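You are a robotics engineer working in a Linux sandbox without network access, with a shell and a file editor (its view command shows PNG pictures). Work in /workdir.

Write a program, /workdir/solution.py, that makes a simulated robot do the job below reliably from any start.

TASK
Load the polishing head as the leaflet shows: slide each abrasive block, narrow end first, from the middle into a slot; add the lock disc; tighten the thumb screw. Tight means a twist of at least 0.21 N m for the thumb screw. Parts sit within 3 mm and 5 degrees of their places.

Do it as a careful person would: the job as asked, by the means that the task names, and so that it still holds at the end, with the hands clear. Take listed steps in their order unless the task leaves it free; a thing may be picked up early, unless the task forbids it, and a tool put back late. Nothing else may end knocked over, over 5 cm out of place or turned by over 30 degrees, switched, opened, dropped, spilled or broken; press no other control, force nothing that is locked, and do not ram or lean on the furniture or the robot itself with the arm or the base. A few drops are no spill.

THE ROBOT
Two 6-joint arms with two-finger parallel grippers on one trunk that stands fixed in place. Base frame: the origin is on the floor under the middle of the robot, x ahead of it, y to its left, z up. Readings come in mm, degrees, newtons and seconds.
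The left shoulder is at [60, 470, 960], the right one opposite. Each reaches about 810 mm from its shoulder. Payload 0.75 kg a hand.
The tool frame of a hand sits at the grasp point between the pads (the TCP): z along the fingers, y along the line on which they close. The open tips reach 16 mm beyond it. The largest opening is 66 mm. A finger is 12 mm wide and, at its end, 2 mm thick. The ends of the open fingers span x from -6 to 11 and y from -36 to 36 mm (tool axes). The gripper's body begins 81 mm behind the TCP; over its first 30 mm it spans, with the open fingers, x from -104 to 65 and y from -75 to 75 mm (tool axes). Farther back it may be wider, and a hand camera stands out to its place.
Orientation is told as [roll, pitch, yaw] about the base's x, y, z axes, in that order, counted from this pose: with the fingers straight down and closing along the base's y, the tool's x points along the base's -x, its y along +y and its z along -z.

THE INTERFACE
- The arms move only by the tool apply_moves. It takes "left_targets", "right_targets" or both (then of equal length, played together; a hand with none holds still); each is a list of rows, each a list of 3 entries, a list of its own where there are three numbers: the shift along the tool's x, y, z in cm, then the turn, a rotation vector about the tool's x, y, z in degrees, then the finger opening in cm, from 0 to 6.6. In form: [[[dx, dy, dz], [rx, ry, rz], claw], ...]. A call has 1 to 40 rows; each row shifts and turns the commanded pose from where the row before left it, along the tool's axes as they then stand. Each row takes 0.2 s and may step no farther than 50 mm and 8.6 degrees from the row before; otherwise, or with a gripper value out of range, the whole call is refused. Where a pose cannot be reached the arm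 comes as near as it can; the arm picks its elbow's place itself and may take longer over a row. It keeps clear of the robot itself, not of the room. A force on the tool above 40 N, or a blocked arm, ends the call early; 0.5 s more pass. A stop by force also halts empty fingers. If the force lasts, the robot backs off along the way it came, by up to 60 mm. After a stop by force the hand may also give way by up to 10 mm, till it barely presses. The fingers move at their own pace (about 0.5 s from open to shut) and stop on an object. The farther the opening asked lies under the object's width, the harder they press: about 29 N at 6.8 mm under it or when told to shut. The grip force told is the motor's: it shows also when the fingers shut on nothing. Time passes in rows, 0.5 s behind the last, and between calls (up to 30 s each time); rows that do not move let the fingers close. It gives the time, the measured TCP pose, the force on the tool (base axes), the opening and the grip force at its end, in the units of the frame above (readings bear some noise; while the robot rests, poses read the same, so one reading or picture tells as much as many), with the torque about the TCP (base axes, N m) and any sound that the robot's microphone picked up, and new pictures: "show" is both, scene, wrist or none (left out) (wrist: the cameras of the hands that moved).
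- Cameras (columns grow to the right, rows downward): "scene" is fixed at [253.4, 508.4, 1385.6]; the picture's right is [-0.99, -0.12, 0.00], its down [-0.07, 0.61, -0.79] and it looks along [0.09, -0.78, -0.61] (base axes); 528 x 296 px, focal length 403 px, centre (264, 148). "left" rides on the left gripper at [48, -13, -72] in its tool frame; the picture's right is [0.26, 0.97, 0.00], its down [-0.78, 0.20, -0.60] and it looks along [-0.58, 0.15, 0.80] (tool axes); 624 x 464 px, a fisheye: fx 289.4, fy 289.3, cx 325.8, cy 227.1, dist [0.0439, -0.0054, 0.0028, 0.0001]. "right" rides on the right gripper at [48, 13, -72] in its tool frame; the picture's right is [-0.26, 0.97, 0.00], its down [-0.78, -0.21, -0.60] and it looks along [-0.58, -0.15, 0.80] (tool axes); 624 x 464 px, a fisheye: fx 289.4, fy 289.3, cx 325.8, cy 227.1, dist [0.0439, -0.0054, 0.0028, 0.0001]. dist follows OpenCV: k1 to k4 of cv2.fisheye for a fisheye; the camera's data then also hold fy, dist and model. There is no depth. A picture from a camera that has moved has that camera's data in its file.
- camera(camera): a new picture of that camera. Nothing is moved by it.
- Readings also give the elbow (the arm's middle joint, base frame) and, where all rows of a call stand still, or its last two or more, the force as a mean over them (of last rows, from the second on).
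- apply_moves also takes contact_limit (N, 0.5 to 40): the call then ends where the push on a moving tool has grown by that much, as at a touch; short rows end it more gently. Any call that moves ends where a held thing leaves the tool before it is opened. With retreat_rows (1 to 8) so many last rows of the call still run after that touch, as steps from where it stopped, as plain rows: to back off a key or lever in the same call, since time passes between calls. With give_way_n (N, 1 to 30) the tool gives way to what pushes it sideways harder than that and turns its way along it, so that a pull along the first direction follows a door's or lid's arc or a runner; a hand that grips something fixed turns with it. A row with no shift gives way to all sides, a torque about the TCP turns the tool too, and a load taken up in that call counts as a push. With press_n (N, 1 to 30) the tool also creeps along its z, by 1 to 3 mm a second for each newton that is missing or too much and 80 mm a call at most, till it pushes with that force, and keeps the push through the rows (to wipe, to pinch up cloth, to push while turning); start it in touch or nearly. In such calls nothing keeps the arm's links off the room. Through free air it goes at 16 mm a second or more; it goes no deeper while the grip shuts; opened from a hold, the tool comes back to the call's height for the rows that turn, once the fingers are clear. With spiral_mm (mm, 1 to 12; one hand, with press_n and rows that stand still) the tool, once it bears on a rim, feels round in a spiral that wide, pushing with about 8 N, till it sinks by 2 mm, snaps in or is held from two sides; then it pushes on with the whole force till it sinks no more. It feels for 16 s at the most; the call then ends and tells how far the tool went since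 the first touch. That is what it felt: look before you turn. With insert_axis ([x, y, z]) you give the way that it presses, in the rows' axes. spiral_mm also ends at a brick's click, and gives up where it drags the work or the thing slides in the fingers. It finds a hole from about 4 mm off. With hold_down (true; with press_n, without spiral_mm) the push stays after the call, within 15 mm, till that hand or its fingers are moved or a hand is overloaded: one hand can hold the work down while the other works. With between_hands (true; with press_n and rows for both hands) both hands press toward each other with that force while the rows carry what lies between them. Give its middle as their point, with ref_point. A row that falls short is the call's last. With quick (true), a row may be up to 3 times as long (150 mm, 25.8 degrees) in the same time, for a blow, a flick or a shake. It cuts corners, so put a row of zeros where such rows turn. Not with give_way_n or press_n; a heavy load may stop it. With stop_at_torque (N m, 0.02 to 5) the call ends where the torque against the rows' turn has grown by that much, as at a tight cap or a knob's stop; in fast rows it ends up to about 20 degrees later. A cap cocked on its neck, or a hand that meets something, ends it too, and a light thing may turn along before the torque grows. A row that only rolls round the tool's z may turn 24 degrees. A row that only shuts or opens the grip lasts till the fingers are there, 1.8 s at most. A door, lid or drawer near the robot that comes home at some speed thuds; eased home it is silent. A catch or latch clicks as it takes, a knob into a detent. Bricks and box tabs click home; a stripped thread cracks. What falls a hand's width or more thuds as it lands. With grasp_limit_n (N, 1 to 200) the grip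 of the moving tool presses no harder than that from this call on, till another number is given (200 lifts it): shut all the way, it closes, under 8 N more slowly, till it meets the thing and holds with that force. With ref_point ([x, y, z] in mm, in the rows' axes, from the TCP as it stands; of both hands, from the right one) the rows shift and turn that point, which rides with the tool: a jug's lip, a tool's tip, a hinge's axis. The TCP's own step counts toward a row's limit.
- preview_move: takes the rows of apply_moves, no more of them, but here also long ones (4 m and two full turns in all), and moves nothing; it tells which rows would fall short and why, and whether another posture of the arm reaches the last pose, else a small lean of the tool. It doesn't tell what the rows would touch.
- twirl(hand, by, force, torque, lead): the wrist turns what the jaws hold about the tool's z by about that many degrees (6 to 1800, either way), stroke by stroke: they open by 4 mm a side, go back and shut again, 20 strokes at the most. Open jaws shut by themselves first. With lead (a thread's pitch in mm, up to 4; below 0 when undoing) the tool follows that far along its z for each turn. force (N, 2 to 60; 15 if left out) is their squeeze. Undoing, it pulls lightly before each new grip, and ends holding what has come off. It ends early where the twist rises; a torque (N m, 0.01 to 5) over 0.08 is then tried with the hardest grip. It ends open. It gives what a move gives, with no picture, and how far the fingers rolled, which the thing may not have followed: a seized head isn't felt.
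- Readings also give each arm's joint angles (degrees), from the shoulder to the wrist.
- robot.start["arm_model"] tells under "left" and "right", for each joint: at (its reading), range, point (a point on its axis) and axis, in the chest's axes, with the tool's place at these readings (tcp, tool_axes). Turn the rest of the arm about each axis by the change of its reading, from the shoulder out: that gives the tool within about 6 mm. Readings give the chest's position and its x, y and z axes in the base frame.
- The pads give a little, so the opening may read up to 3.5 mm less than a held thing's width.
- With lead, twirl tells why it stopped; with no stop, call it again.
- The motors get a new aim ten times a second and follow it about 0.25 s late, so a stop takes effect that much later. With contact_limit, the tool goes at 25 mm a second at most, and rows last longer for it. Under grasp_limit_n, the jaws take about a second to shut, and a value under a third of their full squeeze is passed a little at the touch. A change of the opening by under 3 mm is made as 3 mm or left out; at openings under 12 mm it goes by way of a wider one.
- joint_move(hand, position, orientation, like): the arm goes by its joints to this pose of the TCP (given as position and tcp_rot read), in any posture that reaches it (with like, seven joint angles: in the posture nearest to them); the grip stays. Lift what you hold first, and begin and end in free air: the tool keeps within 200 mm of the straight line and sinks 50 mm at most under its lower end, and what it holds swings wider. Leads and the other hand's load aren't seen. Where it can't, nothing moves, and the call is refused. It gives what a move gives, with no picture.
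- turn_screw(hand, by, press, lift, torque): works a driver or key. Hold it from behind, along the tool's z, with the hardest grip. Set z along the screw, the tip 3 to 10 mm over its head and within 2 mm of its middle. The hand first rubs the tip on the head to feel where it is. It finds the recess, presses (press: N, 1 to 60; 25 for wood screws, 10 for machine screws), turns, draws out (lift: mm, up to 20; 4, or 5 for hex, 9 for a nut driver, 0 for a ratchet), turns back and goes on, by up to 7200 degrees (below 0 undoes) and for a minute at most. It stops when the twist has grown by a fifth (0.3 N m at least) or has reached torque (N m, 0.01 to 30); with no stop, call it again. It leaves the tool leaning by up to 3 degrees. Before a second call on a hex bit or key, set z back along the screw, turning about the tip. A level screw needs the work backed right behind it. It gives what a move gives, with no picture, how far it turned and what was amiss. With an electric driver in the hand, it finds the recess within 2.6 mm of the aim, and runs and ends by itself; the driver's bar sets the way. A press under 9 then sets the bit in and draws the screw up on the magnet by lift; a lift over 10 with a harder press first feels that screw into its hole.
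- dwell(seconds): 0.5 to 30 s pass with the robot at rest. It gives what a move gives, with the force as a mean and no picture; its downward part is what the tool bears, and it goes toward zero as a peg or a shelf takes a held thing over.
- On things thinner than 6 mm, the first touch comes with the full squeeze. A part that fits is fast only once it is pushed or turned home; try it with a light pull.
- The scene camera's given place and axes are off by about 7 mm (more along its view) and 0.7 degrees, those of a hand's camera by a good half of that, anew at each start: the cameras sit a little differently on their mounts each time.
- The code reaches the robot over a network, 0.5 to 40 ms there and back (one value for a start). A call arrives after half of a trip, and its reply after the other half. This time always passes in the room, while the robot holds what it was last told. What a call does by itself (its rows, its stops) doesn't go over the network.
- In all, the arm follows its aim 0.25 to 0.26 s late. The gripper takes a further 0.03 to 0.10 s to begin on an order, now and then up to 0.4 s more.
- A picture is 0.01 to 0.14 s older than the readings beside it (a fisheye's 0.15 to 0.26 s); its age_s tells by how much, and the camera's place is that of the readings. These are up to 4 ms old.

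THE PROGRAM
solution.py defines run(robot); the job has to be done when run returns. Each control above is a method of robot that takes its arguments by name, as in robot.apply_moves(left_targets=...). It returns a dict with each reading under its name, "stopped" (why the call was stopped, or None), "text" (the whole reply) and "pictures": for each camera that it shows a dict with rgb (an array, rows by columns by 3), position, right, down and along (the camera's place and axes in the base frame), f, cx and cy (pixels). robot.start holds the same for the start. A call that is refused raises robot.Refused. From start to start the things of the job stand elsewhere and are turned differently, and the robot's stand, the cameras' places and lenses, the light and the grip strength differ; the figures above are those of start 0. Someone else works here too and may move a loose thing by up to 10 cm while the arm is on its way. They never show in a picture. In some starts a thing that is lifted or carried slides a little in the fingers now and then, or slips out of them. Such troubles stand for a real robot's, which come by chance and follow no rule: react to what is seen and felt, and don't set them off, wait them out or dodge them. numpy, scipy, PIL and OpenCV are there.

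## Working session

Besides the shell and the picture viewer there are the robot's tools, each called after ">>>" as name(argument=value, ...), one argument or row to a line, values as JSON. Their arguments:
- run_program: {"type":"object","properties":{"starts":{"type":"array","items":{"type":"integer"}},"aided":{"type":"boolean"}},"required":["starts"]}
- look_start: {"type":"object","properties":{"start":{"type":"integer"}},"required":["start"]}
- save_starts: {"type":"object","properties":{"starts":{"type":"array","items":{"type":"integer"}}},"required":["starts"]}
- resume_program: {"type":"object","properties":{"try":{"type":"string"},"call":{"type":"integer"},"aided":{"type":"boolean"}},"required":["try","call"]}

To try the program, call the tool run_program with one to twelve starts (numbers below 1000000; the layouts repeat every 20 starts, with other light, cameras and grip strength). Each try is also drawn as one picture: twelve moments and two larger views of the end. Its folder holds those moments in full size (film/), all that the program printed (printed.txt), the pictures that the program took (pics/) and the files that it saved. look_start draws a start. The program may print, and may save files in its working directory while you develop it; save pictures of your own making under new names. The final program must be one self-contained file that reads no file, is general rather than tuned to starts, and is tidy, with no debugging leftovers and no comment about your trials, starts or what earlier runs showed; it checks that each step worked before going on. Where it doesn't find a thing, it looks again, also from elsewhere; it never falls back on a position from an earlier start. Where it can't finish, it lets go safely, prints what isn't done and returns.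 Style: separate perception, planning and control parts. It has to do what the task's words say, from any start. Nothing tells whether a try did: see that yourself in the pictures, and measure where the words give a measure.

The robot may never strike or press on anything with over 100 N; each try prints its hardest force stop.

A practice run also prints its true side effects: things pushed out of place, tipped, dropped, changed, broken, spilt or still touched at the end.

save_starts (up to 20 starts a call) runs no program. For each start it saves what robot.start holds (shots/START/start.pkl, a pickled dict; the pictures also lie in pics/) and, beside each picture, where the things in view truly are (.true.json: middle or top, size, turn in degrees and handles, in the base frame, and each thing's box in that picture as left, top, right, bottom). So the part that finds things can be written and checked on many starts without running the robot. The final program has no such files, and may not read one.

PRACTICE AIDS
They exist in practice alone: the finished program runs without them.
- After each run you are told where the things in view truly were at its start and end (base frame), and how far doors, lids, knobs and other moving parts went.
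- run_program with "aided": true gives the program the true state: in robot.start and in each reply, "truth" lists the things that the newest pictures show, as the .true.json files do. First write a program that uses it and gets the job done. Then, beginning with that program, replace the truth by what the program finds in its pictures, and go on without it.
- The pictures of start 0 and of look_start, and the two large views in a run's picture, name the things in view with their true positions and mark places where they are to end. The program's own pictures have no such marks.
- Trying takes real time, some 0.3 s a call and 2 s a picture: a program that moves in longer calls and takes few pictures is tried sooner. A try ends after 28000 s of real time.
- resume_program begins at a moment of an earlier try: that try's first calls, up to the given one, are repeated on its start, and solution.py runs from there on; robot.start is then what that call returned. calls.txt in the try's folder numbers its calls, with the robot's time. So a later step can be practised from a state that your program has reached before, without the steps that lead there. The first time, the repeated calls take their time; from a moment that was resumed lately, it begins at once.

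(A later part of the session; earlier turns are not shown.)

```bash
cd /workdir; cat src/a_geometry.py src/b_shapes.py src/c_kinematics.py
```

```text
"""Load the polishing head: six abrasive blocks, the lock disc, the thumb screw.

The right arm does the assembly. The left arm brings over what the right one cannot reach.
Both find everything with their hand cameras, by fitting models of the parts to edges.

Lengths are in mm and angles in degrees. A pose is a 4x4 matrix, in the base frame unless its
name says otherwise. A part's own frame has its origin under its middle and z up. The tool
frame used here has the axes of the TCP and its origin between the fingertips.
"""
from dataclasses import dataclass
from functools import lru_cache
from itertools import product

import cv2
import numpy as np
from scipy.optimize import least_squares
from scipy.spatial.transform import Rotation

# ======================================================================================
# Geometry
# ======================================================================================

inv = np.linalg.inv
norm = np.linalg.norm
DOWN = np.diag([-1.0, 1.0, -1.0, 1.0])


def shift(x=0.0, y=0.0, z=0.0):
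    pose = np.eye(4)
    pose[:3, 3] = x, y, z
    return pose


def turn(axis, angle):
    i, j = {"x": (1, 2), "y": (2, 0), "z": (0, 1)}[axis]
    pose = np.eye(4)
    pose[i, i] = pose[j, j] = np.cos(np.radians(angle))
    pose[j, i] = np.sin(np.radians(angle))
    pose[i, j] = -pose[j, i]
    return pose


def nudge(step):
    """Pose from a shift and a rotation vector."""
    pose = shift(*step[:3])
    pose[:3, :3] = Rotation.from_rotvec(np.array(step[3:], float), degrees=True).as_matrix()
    return pose


def step_between(a, b):
    """Shift and rotation vector that lead from pose a to pose b, in the axes of a."""
    pose = inv(a) @ b
    return np.r_[pose[:3, 3], Rotation.from_matrix(pose[:3, :3]).as_rotvec(degrees=True)]


def carry(pose, points):
    return np.asarray(points) @ pose[:3, :3].T + pose[:3, 3]


def unit(vectors):
    return vectors / (norm(vectors, axis=-1, keepdims=True) + 1e-12)


def wrap(angle, period=360.0):
    return (angle + period / 2) % period - period / 2


def yaw_of(pose):
    return np.degrees(np.arctan2(pose[1, 0], pose[0, 0]))


def tilt_of(pose):
    return np.degrees(np.arccos(np.clip(pose[2, 2], -1, 1)))


def apart(a, b):
    """Distance between two poses as seen from above."""
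    return norm(a[:2, 3] - b[:2, 3])


# ======================================================================================
# Models of the parts and the hand
# ======================================================================================

LIGHT, DARK, SLATE, STEEL, GREEN, WARM, SHADED = range(7)
COLOURS = np.array([[0.5, 0, 0], [0, 0, 0], [0.2, 0, 0], [1.5, 0, 0],  # how bright, green and warm
                    [0.4, 3, 0], [0.5, 0, 3], [-0.5, 0, 3]])


class Solid:
    """Convex body between two level polygons whose sides are parallel."""

    def __init__(self, outline, bottom, top, colour, top_outline=None, pose=np.eye(4)):
        low = np.array(outline, float)
        high = low if top_outline is None else np.array(top_outline, float)
        if cv2.contourArea(low.astype(np.float32), oriented=True) < 0:
            low, high = low[::-1], high[::-1]
        n = len(low)
        low, high = np.c_[low, np.full(n, bottom)], np.c_[high, np.full(n, top)]
        sides = unit(np.cross(np.roll(low, -1, 0) - low, high - low))
        self.colour = colour
        self.corners = carry(pose, np.vstack([low, high]))
        self.normals = np.vstack([sides, [0, 0, -1], [0, 0, 1]]) @ pose[:3, :3].T
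        self.offsets = (self.corners @ self.normals.T).max(0)
        self.edges = [edge for i in range(n) for edge in (
            (i, (i + 1) % n, i, n), (n + i, n + (i + 1) % n, i, n + 1), (i, n + i, i, (i - 1) % n))]


class Shape:
    """Union of solids, with points sampled along their edges."""

    def __init__(self, solids, spacing=2.0):
        self.solids = solids
        self.normals = np.vstack([s.normals for s in solids])
        self.offsets = np.concatenate([s.offsets for s in solids])
        self.starts = np.cumsum([0] + [len(s.normals) for s in solids[:-1]])
        self.colours = np.array([s.colour for s in solids])
        self.middle = solids[0].corners.mean(0)
        rows = []
        for solid in solids:
            for a, b, one, other in solid.edges:
                start, span = solid.corners[a], solid.corners[b] - solid.corners[a]
                count = round(norm(span) / spacing)
                rows += [(start + span * (i + 0.5) / count, unit(span), solid.normals[one],
                          solid.normals[other]) for i in range(count)]
        self.points, self.tangents, self.one_face, self.other_face = np.array(rows).swapaxes(0, 1)

    def cast(self, origin, rays):
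        """Distance to, and colour of, the first solid along each ray."""
        slope = (self.normals @ rays.T).astype(np.float32) + 1e-9
        reach = (self.offsets - self.normals @ origin).astype(np.float32)[:, None] / slope
        enter = np.maximum.reduceat(np.where(slope < 0, reach, -np.inf), self.starts)
        leave = np.minimum.reduceat(np.where(slope < 0, np.inf, reach), self.starts)
        depth = np.where((0 < enter) & (enter < leave), enter, np.inf)
        return depth.min(0), self.colours[depth.argmin(0)]

    def distance(self, points):
        """Lower bound of each point's distance to the shape; negative inside."""
        return np.maximum.reduceat(self.normals @ points.T - self.offsets[:, None], self.starts).min(0)

    def laid(self, tilt, spin=0.0):
        """Pose of the shape on a level, tipped toward x, with the middle of its first solid above the origin."""
        rotation = turn("y", tilt) @ turn("z", -spin)
        return shift(*-carry(rotation, self.middle)[:2], -carry(rotation, self.points)[:, 2].min()) @ rotation


def circle(radius, corners):
    angles = np.linspace(0, 2 * np.pi, corners, endpoint=False)
    return radius * np.c_[np.cos(angles), np.sin(angles)]


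def rectangle(x0, x1, y0, y1):
    return np.array([[x0, y0], [x1, y0], [x1, y1], [x0, y1]])


def octagon(x, y, corner):
    quarter = np.array([[x, y - corner], [x - corner, y]])
    return np.vstack([quarter, quarter[::-1] * [-1, 1], -quarter, quarter[::-1] * [1, -1]])


PLATE_HEIGHT = 44.0
PLATE_RADIUS = 100.0
RAIL_HEIGHT = 8.5
SEAT_RADIUS = 66.8
BLOCK_HEIGHT = 40.0
HUB_HEIGHT = 19.0
HOLDER_HEIGHT = 28.0
KNOB_HEIGHT = 17.0
SHANK_LENGTH = 24.4
FULL_OPENING = 66.0


def in_slot(angle, radius, height=0.0):
    return turn("z", angle) @ shift(radius, 0, height)


def block_solids(pose=np.eye(4)):
    """A block's narrow end points along x."""
    body = octagon(21, 11, 1)
    foot = [[-22, -17.8], [20, -15], [22, -13.6], [22, 13.6], [20, 15], [-22, 17.8]]
    return [Solid(body, 11.4, 39, GREEN, pose=pose), Solid(body, 39, BLOCK_HEIGHT, GREEN, octagon(20, 10, 0.414), pose),
            Solid(rectangle(-21.5, 21.5, -10.7, 10.7), 5.6, 11.4, DARK, pose=pose), Solid(foot, 0, 5.6, DARK, pose=pose)]


@lru_cache
def head_shape(filled=()):
    """The head with blocks in the slots at these angles. Its frame lies on its plate, with x along a slot."""
    solids = [Solid(circle(PLATE_RADIUS, 48), -10, 0, LIGHT), Solid(circle(4.45, 12), -1, 0.05, DARK)]
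    wall = np.array([[46.5, 18.8], [89.5, 16.0], [89.5, 22.8], [46.5, 24.7]])
    lip = np.array([[46.5, 16.25], [55.5, 12.0], [89.5, 12.0], [89.5, 22.8], [46.5, 24.7]])
    for angle in range(0, 360, 60):
        slot = turn("z", angle)
        solids.append(Solid(rectangle(89.5, 93.5, -15, 15), 0, RAIL_HEIGHT, DARK, pose=slot))
        for side in (1, -1):
            solids.append(Solid(wall * [1, side], 0, 5.8, DARK, pose=slot))
            solids.append(Solid(lip * [1, side], 5.8, RAIL_HEIGHT, DARK, pose=slot))
    for angle in filled:
        solids += block_solids(in_slot(angle, SEAT_RADIUS))
    return Shape(solids, 4.0)


def finger_shape(opening):
    """Envelope of both fingers in the tool frame."""
    solids = []
    for side in ([1, 1], [1, -1]):
        def section(x0, x1, y0, y1):
            return rectangle(x0, x1, opening / 2 + y0, opening / 2 + y1) * side
        solids.append(Solid(section(-23, 15.5, 4, 24), -48, 0.5, DARK,
                            top_outline=section(-5.5, 5.5, 0, 3)))
        solids.append(Solid(section(-40, 27, -4, 34), -84, -46, DARK,
                            top_outline=section(-23, 24, 1, 26)))
    return Shape(solids, 8.0)


def finger_edges(opening):
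    """Points and tangents of the finger edges that a hand camera sees against the background."""
    points, tangents = [], []
    for side in (1, -1):
        y = side * opening / 2
        far, near = (-4.88, y, 0), (4.88, y + side * 2.35, 0)
        for start, run, stations, sense in ((far, (-0.359, side * 0.0995, -1), range(2, 60, 2), 1),
                                            (far, (1, 0, 0), range(1, 10), -1),
                                            (near, (0.203, side * 0.428, -1), range(2, 48, 2), -1)):
            points += [start + np.multiply(run, s) for s in stations]
            tangents += [np.multiply(run, side * sense)] * len(stations)
    return np.array(points), unit(np.array(tangents))


HEAD = head_shape()
BLOCK = Shape(block_solids(), 1.5)
DISC = Shape([Solid(circle(42.5, 64), 3.2, 7.1, SHADED), Solid(circle(42.5, 64), 7.1, 7.2, WARM),
              Solid(circle(16, 32), 7.2, HUB_HEIGHT - 0.1, SHADED),
              Solid(circle(16, 32), HUB_HEIGHT - 0.1, HUB_HEIGHT, WARM),
              Solid(circle(4.3, 12), HUB_HEIGHT - 0.1, HUB_HEIGHT + 0.02, DARK)])
HOLDER = Shape([Solid(rectangle(-25, 25, -25, 25), 0, HOLDER_HEIGHT - 0.1, SHADED),
                Solid(rectangle(-25, 25, -25, 25), HOLDER_HEIGHT - 0.1, HOLDER_HEIGHT, WARM)])
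SCREW = Shape([Solid(circle(15.7, 32), 1.5, KNOB_HEIGHT - 1.5, DARK), Solid(circle(15, 32), 0, KNOB_HEIGHT - 0.1, DARK),
               Solid(circle(15, 32), KNOB_HEIGHT - 0.1, KNOB_HEIGHT, SLATE),
               Solid(circle(4, 20), 0.8 - SHANK_LENGTH, 0, STEEL),
               Solid(circle(3.2, 20), -SHANK_LENGTH, 0.8 - SHANK_LENGTH, STEEL, circle(4, 20))], 1.2)


@dataclass(frozen=True, eq=False)
class Kind:
    """A kind of loose part. The first solid of its shape is the coloured one."""
    name: str
    shape: Shape
    tone: tuple      # greenness and warmth, and how far they may be off
    period: float    # turn after which its coloured solid looks the same; 0 if it is round
    radius: float
    stances: tuple   # tilts and spins in which it may lie after a fall
    count: int = 1


BLOCKS = Kind("abrasive block", BLOCK, (0.5, -0.05, 0.3), 180, 28, ((0, 0), (91, 0), (99, 90), (180, 0)), 6)
DISCS = Kind("lock disc", DISC, (0.34, 0.6, 0.25), 0, 43, ((0, 0), (25, 0)))
HOLDERS = Kind("screw holder", HOLDER, (0.0, 0.5, 0.22), 90, 35, ())
SCREWS = Kind("thumb screw", SCREW, (0.0, 0.0, 0.2), 0, 30, ((0, 0), (64, 0), (90, 0), (180, 0)))
KINDS = (BLOCKS, DISCS, HOLDERS, SCREWS)


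# ======================================================================================
# Arm kinematics
# ======================================================================================

TCP_IN_TOOL = shift(-3.4, 0, -16.6)
TRUNK_EDGE = (158, 828)    # x and z of the upper front edge of the trunk's ledge
HAND_BALLS = np.array([[-3, 42, -86, 49], [-3, -42, -86, 49], [46, 0, -100, 23], [-98, 0, -130, 36],
                       [0, 0, -172, 48], [0, 34, -16, 23], [0, -34, -16, 23]])  # x, y, z and radius


def trunk_room(tool):
    """Room between a hand and the trunk, from which the robot keeps it away."""
    balls = carry(tool, HAND_BALLS[:, :3])
    return (norm(np.maximum(balls[:, ::2] - TRUNK_EDGE, 0), axis=1) - HAND_BALLS[:, 3]).min()


class Chain:
    """Kinematics of one arm, for its six joints from the shoulder out."""

    AXES = "zyyzyz"
    LINKS = [shift(), shift(60, 0, 300), shift(z=300), shift(), shift(), shift(z=199.7) @ inv(TCP_IN_TOOL)]
    LOW = np.array([-170, -100, 27, -170, 12, -169])
    HIGH = np.array([170, 67.5, 170, 170, 121, 169])

    def __init__(self, hand):
        self.shoulder = np.array([60.0, 470.0 if hand == "left" else -470.0, 960.0])

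    def frames(self, joints):
        frames = [shift(*self.shoulder)]
        for axis, angle, link in zip(self.AXES, joints, self.LINKS):
            frames.append(frames[-1] @ turn(axis, angle) @ link)
        return frames

    def forward(self, joints):
        return self.frames(joints)[-1]

    def jacobian(self, joints):
        """Motion of the tool about the base's origin for a degree of each joint."""
        frames = np.array(self.frames(joints)[:-1])
        axes = np.array([frame[:3, "xyz".index(axis)] for frame, axis in zip(frames, self.AXES)])
        return np.c_[np.radians(np.cross(frames[:, :3, 3], axes)), axes].T

    def inverse(self, tool):
        """Joint angles with the elbow up; the arm is stretched where the pose is too far."""
        x, y, z = (tool @ inv(self.LINKS[-1]))[:3, 3] - self.shoulder
        upper, fore, kink = np.hypot(60, 300), 300.0, np.arctan2(60, 300)
        bend = np.arccos(np.clip((x * x + y * y + z * z - upper ** 2 - fore ** 2) / (2 * upper * fore), -1, 1))
        rise = np.arctan2(np.hypot(x, y), z) - np.arctan2(fore * np.sin(bend), upper + fore * np.cos(bend))
        arm = np.degrees([np.arctan2(y, x), rise - kink, bend + kink])
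        w = (turn("z", arm[0]) @ turn("y", arm[1] + arm[2])).T @ tool
        wrist = np.arctan2(w[1, 2], w[0, 2]), np.arccos(np.clip(w[2, 2], -1, 1)), np.arctan2(w[2, 1], -w[2, 0])
        return np.r_[arm, np.degrees(wrist)]
```

```bash
cd /workdir; cat src/d_perception.py
```

```text
# ======================================================================================
# Perception
# ======================================================================================

class Lens:
    """Fisheye projection of a hand camera, and its colour balance."""

    def __init__(self, picture):
        self.focal = np.array([picture["f"], picture["fy"]])
        self.centre = np.array([picture["cx"], picture["cy"]])
        self.terms = np.r_[np.array(picture["dist"])[::-1], 1]
        self.size = np.array(picture["rgb"].shape[1::-1])
        pixels = picture["rgb"].reshape(-1, 3).astype(np.float32)
        brightness = pixels.mean(1)
        pixels = pixels[brightness > 0.45 * np.percentile(brightness, 90)]
        self.white = np.median(pixels / pixels.mean(1, keepdims=True), 0) * np.median(pixels)

    def project(self, points):
        radius = norm(points[..., :2], axis=-1) + 1e-9
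        angle = np.arctan2(radius, points[..., 2])
        scale = angle * np.polyval(self.terms, angle ** 2) / radius
        return points[..., :2] * scale[..., None] * self.focal + self.centre

    def rays(self, pixels):
        flat = (pixels - self.centre) / self.focal
        angle = radius = norm(flat, axis=-1, keepdims=True)
        for _ in range(5):
            angle = radius / np.polyval(self.terms, angle ** 2)
        return np.concatenate([unit(flat) * np.sin(angle), np.cos(angle)], -1)

    def covers(self, pixels):
        inside = ((pixels > 4) & (pixels < self.size - 5)).all(-1)
        return inside & (norm(pixels - self.centre, axis=-1) < 295)

    def channels(self, rgb):
        """Brightness, greenness and warmth, with grey of the usual brightness at (1, 0, 0)."""
        mix = np.array([[1 / 3, 1 / 3, 1 / 3], [-1, 2, -1], [1, 0, -1]]) / self.white
        return cv2.GaussianBlur((rgb @ mix.T).astype(np.float32), (0, 0), 0.7)


def sample(image, pixels):
    return cv2.remap(image, pixels.astype(np.float32), None, cv2.INTER_LINEAR)


def seek_edges(channels, pixels, normals, contrasts, span):
    """Offset and strength of the best step in colour along each normal, within span pixels."""
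    offsets = np.arange(-span - 1, span + 1.1, 0.5)
    line = pixels[:, None] + offsets[:, None] * normals[:, None]
    along = (normals[:, ::-1] * [-1, 1])[:, None]
    profile = (sum(sample(channels, line + k * along) for k in (-1, 0, 1)) * contrasts[:, None]).sum(-1) / 3
    slope, offsets = profile[:, 2:] - profile[:, :-2], offsets[1:-1]
    best = (slope * np.exp(-0.5 * (offsets / span) ** 2)).argmax(1).clip(1, len(offsets) - 2)
    before, peak, after = (slope[np.arange(len(best)), best + k] for k in (-1, 0, 1))
    fraction = np.clip(0.5 * (before - after) / np.minimum(before - 2 * peak + after, -1e-9), -1, 1)
    strength = np.where(peak >= np.maximum(before, after), np.clip(peak / 0.06, 0, 1), 0)
    return offsets[best] + 0.5 * fraction, strength


def edge_normals(project, points, tangents):
    pixels = project(points)
    return pixels, unit(project(points + 0.1 * tangents) - pixels)[:, ::-1] * [-1, 1]


def find_mount(lens, hand, pictures, opening):
    """Pose of a hand's camera in its tool frame, from the outline of the fingers."""
    side = 1 if hand == "right" else -1
    axes = [[-0.2545 * side, -0.7758, -0.5774], [0.9671, -0.2045 * side, -0.1516 * side], [0, -0.597, 0.8023]]
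    mount = TCP_IN_TOOL @ shift(48.4, 12.8 * side, -72.4)
    mount[:3, :3] = Rotation.from_matrix(axes).as_matrix()
    channels = np.mean([lens.channels(picture["rgb"]) for picture in pictures], 0)
    points, tangents = finger_edges(opening)
    points, tangents = carry(inv(mount), points), tangents @ mount[:3, :3]
    _, normals = edge_normals(lens.project, points, tangents)
    smooth = cv2.GaussianBlur(np.log(channels[..., 0] + 0.08), (0, 0), 2)
    gradient = np.dstack(np.gradient(smooth)[::-1])
    places = np.mgrid[-9:9:27j, -9:9:27j, -20:20:21j].reshape(3, -1).T
    slopes = (sample(gradient, lens.project(points[::2] - places[:, None])) * normals[::2]).sum(-1)
    place = places[np.clip(slopes, -0.05, 0.1).mean(1).argmax()]
    for span in (5, 3, 2):
        pixels = lens.project(points - place)
        offsets, strength = seek_edges(channels, pixels, normals, np.eye(3)[:1], span)
        place = least_squares(lambda p: strength * (((lens.project(points - p) - pixels) * normals).sum(1) - offsets),
                              place, loss="cauchy", f_scale=span / 4).x
    return mount @ shift(*place)


@dataclass
class Fit:
    pose: np.ndarray
    score: float
    count: int


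class View:
    """One picture of a hand camera. Bodies are pairs of a shape and its pose."""

    def __init__(self, lens, picture, tool, mount, opening):
        self.lens, self.tool, self.camera = lens, tool, tool @ mount
        self.channels = lens.channels(picture["rgb"])
        self.fingers = (finger_shape(opening), tool)

    def project(self, points):
        return self.lens.project(carry(inv(self.camera), points))

    def rays(self, pixels):
        return self.lens.rays(pixels) @ self.camera[:3, :3].T

    def cast(self, bodies, pixels):
        """Distance and colour that the bodies should show at these pixels."""
        rays = self.rays(pixels)
        depth, colour = np.full(len(rays), np.inf), np.full(len(rays), LIGHT)
        for shape, pose in [self.fingers, *bodies]:
            distance, found = shape.cast(carry(inv(pose), self.camera[:3, 3]), rays @ pose[:3, :3])
            colour = np.where(distance < depth, found, colour)
            depth = np.minimum(distance, depth)
        return depth, colour

    def usable(self, pixels):
        """Whether pixels lie in the picture and clear of the gripper's body."""
        return self.lens.covers(pixels) & (self.rays(pixels) @ self.tool[:3, 2] > 0.25)

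    def open_area(self, bodies, level):
        """Mask of the picture: 1 where neither the hand nor a body hides what stands on a level."""
        width, height = self.lens.size
        pixels = np.mgrid[2:width:4, 2:height:4].T.astype(float)
        depth = self.cast(bodies, pixels.reshape(-1, 2))[0].reshape(pixels.shape[:2])
        hit = self.camera[2, 3] + np.minimum(depth, 1e4) * self.rays(pixels)[..., 2]
        mask = self.usable(pixels) & (hit < level + RAIL_HEIGHT + 3)
        return cv2.resize(cv2.erode(mask.astype(np.float32), None), (width, height))

    def outline(self, shape, pose, others):
        """Edge points of a shape that should show, and the step in colour across each."""
        sight = carry(inv(pose), self.camera[:3, 3]) - shape.points
        facing = ((sight * shape.one_face).sum(1) > 0) | ((sight * shape.other_face).sum(1) > 0)
        pixels, normals = edge_normals(lambda p: self.project(carry(pose, p)), shape.points, shape.tangents)
        index = np.flatnonzero(facing & self.usable(pixels))
        bodies = [(shape, pose), *others]
        index = index[self.cast(bodies, pixels[index])[0] > norm(sight[index], axis=1) - 0.4]
        across = pixels[index] + np.array([-2, -0.2, 0.2, 2])[:, None, None] * normals[index]
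        far_back, back, front, far_front = self.cast(bodies, across.reshape(-1, 2))[1].reshape(4, -1)
        clean = (back == far_back) & (front == far_front) & (back != front)
        return index[clean], unit(COLOURS[front] - COLOURS[back])[clean]

    def fit(self, shape, guess, spread, others=(), spans=(10, 6, 4, 2.5, 2), frame=np.eye(4)):
        """Fit a shape to the edges. Spread is how far the guess may be off in the axes of frame."""
        firmness = np.kron(np.eye(2), (inv(frame) @ guess)[:3, :3]) / np.array(spread)[:, None]
        pose, prior = guess, firmness.T @ firmness
        for stage, span in enumerate(spans):
            if stage % 2 == 0:
                index, contrasts = self.outline(shape, pose, others)
                points = shape.points[index]
                if len(index) < 8:
                    return Fit(guess, 0.0, 0)

            def pixels_at(trial):
                return self.project(carry(trial, points))

            pixels, normals = edge_normals(lambda p: self.project(carry(pose, p)), points, shape.tangents[index])
            offsets, strength = seek_edges(self.channels, pixels, normals, contrasts, span)
            slopes = np.array([((pixels_at(pose @ nudge(0.01 * axis)) - pixels) * normals).sum(1) / 0.01
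                               for axis in np.eye(6)]).T
            misses = offsets
            for _ in range(4):
                weights = strength ** 2 / (1 + (1.7 * misses / span) ** 2) ** 2 / max(1.0, span / 3) ** 2
                step = np.linalg.solve(slopes.T * weights @ slopes + prior,
                                       slopes.T * weights @ misses - prior @ step_between(guess, pose))
                pose = pose @ nudge(step)
                misses = offsets - ((pixels_at(pose) - pixels) * normals).sum(1)
        return Fit(pose, float(np.mean(strength * np.exp(-2 * (misses / span) ** 2))), len(index))

    def from_above(self, image, centre, radius, cell):
        """An image laid on the level plane through centre, with x across and y down the rows."""
        ticks = np.arange(-round(radius / cell), round(radius / cell) + 1) * cell
        points = np.dstack([*np.meshgrid(ticks, ticks), np.zeros((len(ticks), len(ticks)))]) + centre
        return sample(image, self.project(points)), points

    def on_level(self, pixel, level):
        """Where a pixel's ray meets a level plane, or None if it runs too flat."""
        ray = self.rays(np.asarray(pixel, float))
        return self.camera[:3, 3] + ray * (level - self.camera[2, 3]) / ray[2] if ray[2] < -0.3 else None


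HEAD_SPREAD = (20, 20, 20, 6, 6, 6)


def find_head(view, levels, others=(), shape=HEAD, near=0.0):
    """Search these levels for the star of dark rails, turned by about near; the best fit, or None."""
    cell, reach = 3.0, 330
    mask = view.open_area(others, min(levels))
    shade = np.log(view.channels[..., 0].clip(0) + 0.1)
    ticks = np.arange(-33, 34) * cell
    grid = np.dstack([*np.meshgrid(ticks, ticks), np.full((len(ticks), len(ticks)), RAIL_HEIGHT - 1)])
    ring = (norm(grid[..., :2], axis=-1) > 30) & (norm(grid[..., :2], axis=-1) < 96)
    stars = {}
    for yaw in range(0, 60, 5):
        rails = HEAD.distance(carry(turn("z", -yaw), grid.reshape(-1, 3))).reshape(ring.shape) < 0
        stars[yaw] = (ring * (rails[ring].mean() - rails)).astype(np.float32)
    guesses = []
    for level in levels:
        centre = view.on_level(view.lens.centre + [0, -60], level + RAIL_HEIGHT)
        if centre is None:
            continue
        plan, points = view.from_above(np.dstack([shade * mask, mask]), centre, reach, cell)
        wide = cv2.GaussianBlur(plan, (0, 0), 4)
        detail = np.clip(plan[..., 0] - plan[..., 1] * wide[..., 0] / (wide[..., 1] + 1e-3), -0.15, 0.15)
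        for yaw, star in stars.items():
            _, score, _, (column, row) = cv2.minMaxLoc(cv2.filter2D(detail, -1, star))
            guesses.append((score, shift(*points[row, column, :2], level) @ turn("z", near + wrap(yaw - near, 60))))
    guesses.sort(key=lambda guess: -guess[0])
    fits = [view.fit(shape, pose, HEAD_SPREAD, others, (12, 10, 8, 6, 4, 2.5, 2)) for _, pose in guesses[:3]]
    return max((fit for fit in fits if fit.score > 0.5 and fit.count > 120), key=lambda fit: fit.score, default=None)


def tone_mask(view, kind):
    tones = view.channels[..., 1:] / (view.channels[..., :1] + 0.1)
    return norm(tones - kind.tone[:2], axis=-1) < kind.tone[2]


def unlike_table(view):
    """Pixels that are rather dark and lack the table's mauve tinge."""
    bright, green, _ = cv2.split(cv2.GaussianBlur(view.channels, (0, 0), 1.2))
    green = green / (bright + 0.1)
    return (bright < 0.2) | (bright < 0.85) & (green > np.percentile(green[bright > 0.4 * bright.mean()], 12) + 0.035)


def colour_share(view, kind, pose, others):
    """Share of a part's coloured solid that shows its colour; nan unless most of it is in view."""
    points = carry(pose, 0.7 * kind.shape.solids[0].corners + 0.3 * kind.shape.middle)
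    pixels = view.project(points)
    seen = view.usable(pixels) & (view.cast(others, pixels)[0] > norm(points - view.camera[:3, 3], axis=1))
    columns, rows = pixels[seen].astype(int).T
    return tone_mask(view, kind)[rows, columns].mean() if seen.mean() > 0.7 else np.nan


def silhouette(view, solid, pose, centre, cell):
    """Template of a solid as seen on the level plane through centre: positive inside, negative around."""
    eye = view.camera[:3, 3]
    sight = carry(pose, solid.corners) - eye
    outline = (eye + sight * (centre[2] - eye[2]) / sight[:, 2:] - centre)[:, :2] / cell
    half = int(np.abs(outline).max()) + 5
    inside = np.zeros((2 * half + 1, 2 * half + 1), np.float32)
    cv2.fillConvexPoly(inside, cv2.convexHull(np.round(16 * (outline + half)).astype(np.int32)), 1, shift=4)
    ring = cv2.dilate(inside, None, iterations=3) - inside
    return 0.7 * inside / inside.sum() - 0.3 * ring / ring.sum()


def guess_parts(view, kind, level, others):
    """Poses on a level at which a part of a kind would show as a patch of its colour does."""
    cell, solid = 2.0, kind.shape.solids[0]
    mask, least = tone_mask(view, kind), 0.38
    if kind is SCREWS:
        mask, least = mask & unlike_table(view), 0.55
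    evidence = (2 * mask.astype(np.float32) - 1) * view.open_area(others, level)
    _, _, stats, centroids = cv2.connectedComponentsWithStats((evidence > 0.5).astype(np.uint8))
    poses, guesses = [turn("z", yaw) for yaw in np.arange(0, max(kind.period, 1), 10)], []
    for size, centroid in zip(stats[1:, cv2.CC_STAT_AREA], centroids[1:]):
        centre = view.on_level(centroid, level + kind.shape.middle[2])
        if size < 120 or centre is None or norm(centre - view.camera[:3, 3]) > 450:
            continue
        plan, points = view.from_above(evidence, centre, 130, cell)
        scores = np.array([cv2.filter2D(plan, -1, silhouette(view, solid, shift(*centre[:2], level) @ pose, centre, cell))
                           for pose in poses])
        scores[:, norm(points - centre, axis=-1) > 60] = 0
        while scores.max() > least:
            which, row, column = np.unravel_index(scores.argmax(), scores.shape)
            scores[:, norm(points - points[row, column], axis=-1) < 25] = 0
            guess = shift(*points[row, column, :2], level) @ poses[which]
            if all(apart(guess, other) > 8 for other in guesses):
                guesses.append(guess)
    return guesses


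@dataclass(eq=False)
class Part:
    kind: Kind
    pose: np.ndarray
    score: float = 0.0
    lead: float = 0.0    # for a block: how much better it has fitted this way round than the other

    def update(self, seen):
        """Take over a new sighting. Of the poses that look alike, keep the one nearest to the old."""
        yaw = yaw_of(inv(seen.pose) @ self.pose)
        rest = wrap(yaw, self.kind.period or 1e-6)
        if self.kind is BLOCKS:
            lead = seen.lead
            if apart(self.pose, seen.pose) < 12 and abs(rest) < 12:
                lead += self.lead if abs(yaw) < 90 else -self.lead
            self.pose, self.lead = seen.pose @ turn("z", 0 if lead >= 0 else 180), abs(lead)
        else:
            self.pose = seen.pose @ turn("z", yaw - rest)


def is_convincing(view, kind, fit, others):
    """Whether a fit shows a part. The knurled knob has a ragged outline, so its colour counts too."""
    least = 0.28 if kind is SCREWS and colour_share(view, kind, fit.pose, others) > 0.9 else 0.42
    return fit.score > least and fit.count >= 70


def fit_part(view, kind, guess, others, askew=False):
    """The part that stands near a guessed pose, or None. Unless it is askew, it keeps its level."""
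    spread = (8, 8, 4, 10, 10, 15) if askew or tilt_of(guess) > 4 else (8, 8, 1.5, 0.4, 0.4, 15 if kind.period else 0.01)
    fits = sorted((view.fit(kind.shape, guess @ turn("z", yaw), spread, others, (8, 6, 4, 3, 2))
                   for yaw in ((0, 180) if kind is BLOCKS else (0,))), key=lambda fit: -fit.score)
    if not is_convincing(view, kind, fits[0], others):
        return None
    return Part(kind, fits[0].pose, fits[0].score, fits[0].score - fits[-1].score)


def fit_fallen(view, kind, guess, others):
    """The part that lies in any stance where a standing one was guessed, or None."""
    level, eye = guess[2, 3], view.camera[:3, 3]
    sight = carry(guess, kind.shape.middle) - eye
    fits = []
    for tilt, spin in kind.stances:
        stance = kind.shape.laid(tilt, spin)
        x, y, _ = eye + sight * (level + carry(stance, kind.shape.middle)[2] - eye[2]) / sight[2]
        fits += [view.fit(kind.shape, shift(x, y, level) @ turn("z", yaw) @ stance, (6, 6, 3, 6, 6, 10), others, (8, 6, 4, 3))
                 for yaw in np.arange(0, 360 if tilt % 180 else max(kind.period, 1), 20)]
    fits.sort(key=lambda fit: -fit.score)
    parts = []
    for part in filter(None, (fit_part(view, kind, fit.pose, others, askew=True) for fit in fits[:4])):
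        lowest = carry(part.pose, kind.shape.points)[:, 2].min()
        rise = np.clip(lowest, level, level + RAIL_HEIGHT) - lowest
        if abs(rise) < 10:
            part.pose = shift(*sight * rise / sight[2]) @ part.pose
            parts.append(part)
    return max(parts, key=lambda part: part.score, default=None)


def is_gone(view, part, others):
    """Whether a part that was not found has its place in plain view, with none of its colour there."""
    share, distance = colour_share(view, part.kind, part.pose, others), norm(part.pose[:3, 3] - view.camera[:3, 3])
    return share <= 1 and distance < 190 if part.kind is SCREWS else share < 0.25 and distance < 390


def find_held(view, shape, held, others):
    """Fit of a part between the fingers, where it may have slid or swung since it was at held."""
    best = None
    for swing, slide in ((0, 0), (0, 6), (12, 2), (-12, 2), (25, 4), (-25, 4), (0, 12)):
        guess = view.tool @ shift(z=slide - 8) @ turn("y", swing) @ shift(z=8) @ held
        fit = view.fit(shape, guess, (4, 0.5, 4, 0.7, 5, 0.7), others, frame=view.tool)
        if best is None or fit.score > best.score + 0.05:
            best = fit
        if best.score > 0.6:
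            break
    return best


def calibrate(chains, mounts, sightings):
    """Joint offsets and camera mounts by hand, and the head's level pose.

    A sighting is a hand, its joint readings, and the head's pose as its camera saw it.
    """
    def unpack(x):
        parts = dict(zip(chains, x[4:].reshape(-1, 9)))
        return ({hand: part[:6] for hand, part in parts.items()},
                {hand: nudge(np.r_[0, 0, 0, part[6:]]) @ mounts[hand] for hand, part in parts.items()},
                shift(*x[:3]) @ turn("z", x[3]))

    def misses(x):
        offsets, cameras, head = unpack(x)
        steps = np.array([step_between(head, chains[hand].forward(joints + offsets[hand]) @ cameras[hand] @ seen)
                          for hand, joints, seen in sightings])
        steps[:, 5] = wrap(steps[:, 5], 60)
        return np.r_[(steps / [0.8, 0.8, 0.8, 0.2, 0.2, 0.15]).ravel(),
                     (x[4:].reshape(-1, 9) / np.r_[np.full(6, 2.0), np.full(3, 0.25)]).ravel()]

    hand, joints, seen = sightings[0]
    first = chains[hand].forward(joints) @ mounts[hand] @ seen
    start = np.r_[first[:3, 3], yaw_of(first), np.zeros(9 * len(chains))]
    return unpack(least_squares(misses, start, loss="soft_l1", f_scale=2).x)


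class Scene:
    """What is known of the table: the head, what is mounted on it, and the loose parts."""

    def __init__(self, head):
        self.head = head
        self.table = head[2, 3] - PLATE_HEIGHT
        self.filled = ()     # angles of the slots with a block
        self.mounted = {}    # poses of the disc and the screw in the head's frame, by kind
        self.parts = []
        self.upset = False   # whether parts may have fallen over
        self.places = [head[:2, 3]]

    def of_kind(self, kind):
        return [part for part in self.parts if part.kind is kind]

    def loose(self, kind):
        """How many parts of a kind are not on the head yet."""
        return kind.count - (len(self.filled) if kind is BLOCKS else kind in self.mounted)

    def holder_of(self, screw):
        """The holder in which a screw stands, or None."""
        return next((holder for holder in self.of_kind(HOLDERS)
                     if norm(screw.pose[:3, 3] - carry(holder.pose, [0, 0, HOLDER_HEIGHT])) < 8), None)

    def is_on_plate(self, part):
        return apart(part.pose, self.head) < PLATE_RADIUS

    def on_head(self, without=None):
        return [(head_shape(self.filled), self.head),
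                *((kind.shape, self.head @ pose) for kind, pose in self.mounted.items() if kind is not without)]

    def bodies(self, without=None):
        return self.on_head() + [(part.kind.shape, part.pose) for part in self.parts if part is not without]

    def see_head(self, view, held=()):
        """Fit the head anew, so that it is placed right for the arm's present posture."""
        shape, others = head_shape(self.filled), self.bodies()[1:] + list(held)
        fit = view.fit(shape, self.head, (4, 4, 3, 0.7, 0.7, 1), others, (10, 6, 4, 3, 3))
        if fit.score < 0.4 or fit.count < 40:
            fit = find_head(view, [self.table + PLATE_HEIGHT], held, shape, yaw_of(self.head))
            if fit is None:
                return False
        self.head = fit.pose
        return True

    def see_mounted(self, view, kind, held=()):
        """Fit the mounted disc or screw anew."""
        others = self.on_head(kind) + list(held)
        fit = view.fit(kind.shape, self.head @ self.mounted[kind], (2, 2, 3, 0.5, 0.5, 0.01), others, (8, 6, 4, 3, 3))
        if not is_convincing(view, kind, fit, others):
            return False
        self.mounted[kind] = inv(self.head) @ fit.pose
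        return True

    def floors(self, kind, fallen):
        """Where a part of a kind may stand or lie: the middle and the radius of each level area."""
        floors = [(shift(z=-PLATE_HEIGHT) @ self.head, np.inf)] + [(self.head, PLATE_RADIUS)] * (kind is not HOLDERS)
        if kind is SCREWS:
            floors += [(holder.pose @ shift(z=HOLDER_HEIGHT), HOLDERS.radius) for holder in self.of_kind(HOLDERS)]
            return floors if fallen else []
        return floors + [(self.head @ shift(z=BLOCK_HEIGHT), PLATE_RADIUS)] * (fallen and kind is DISCS)

    def search(self, view, kind, held):
        """The loose parts of a kind that a view shows. Those due next may have fallen, once the scene is upset."""
        fallen = self.upset and kind is next(filter(self.loose, (BLOCKS, DISCS, SCREWS, HOLDERS)))
        others, found = [*self.on_head(), *held], []
        if kind is SCREWS:
            holders = [holder.pose for holder in self.of_kind(HOLDERS)]
            others += [(HOLDER, pose) for pose in holders]
            seats = [pose @ shift(z=HOLDER_HEIGHT) for pose in holders] + [self.head @ shift(z=SHANK_LENGTH)] * fallen
            found = list(filter(None, (fit_part(view, kind, seat, others) for seat in seats)))
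            fallen = fallen and all(part.score < 0.6 for part in found)
        for middle, radius in self.floors(kind, fallen):
            for guess in guess_parts(view, kind, middle[2, 3], others):
                if apart(guess, middle) < radius:
                    part = None if kind is SCREWS else fit_part(view, kind, guess, others)
                    if fallen and not (part and part.score > 0.68):
                        part = fit_fallen(view, kind, guess, others)
                    if part and (part.score > 0.56 or not fallen):
                        found.append(part)
        parts = []
        for part in sorted(found, key=lambda part: -part.score):
            if all(apart(part.pose, other.pose) > 25 for other in parts):
                parts.append(part)
        return parts[:kind.count]

    def see_parts(self, view, held=()):
        """Add the loose parts that a view shows, and forget those that have left their places."""
        for kind in KINDS:
            missed = self.of_kind(kind)
            for part in self.search(view, kind, held) if self.loose(kind) else []:
                known = [old for old in missed if apart(old.pose, part.pose) < 32]
                if known:
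                    missed.remove(known[0])
                    known[0].update(part)
                else:
                    self.parts.append(part)
                if not self.is_on_plate(part):
                    self.places.append(part.pose[:2, 3])
            for part in missed:
                if is_gone(view, part, self.bodies(part) + list(held)):
                    self.parts.remove(part)
```

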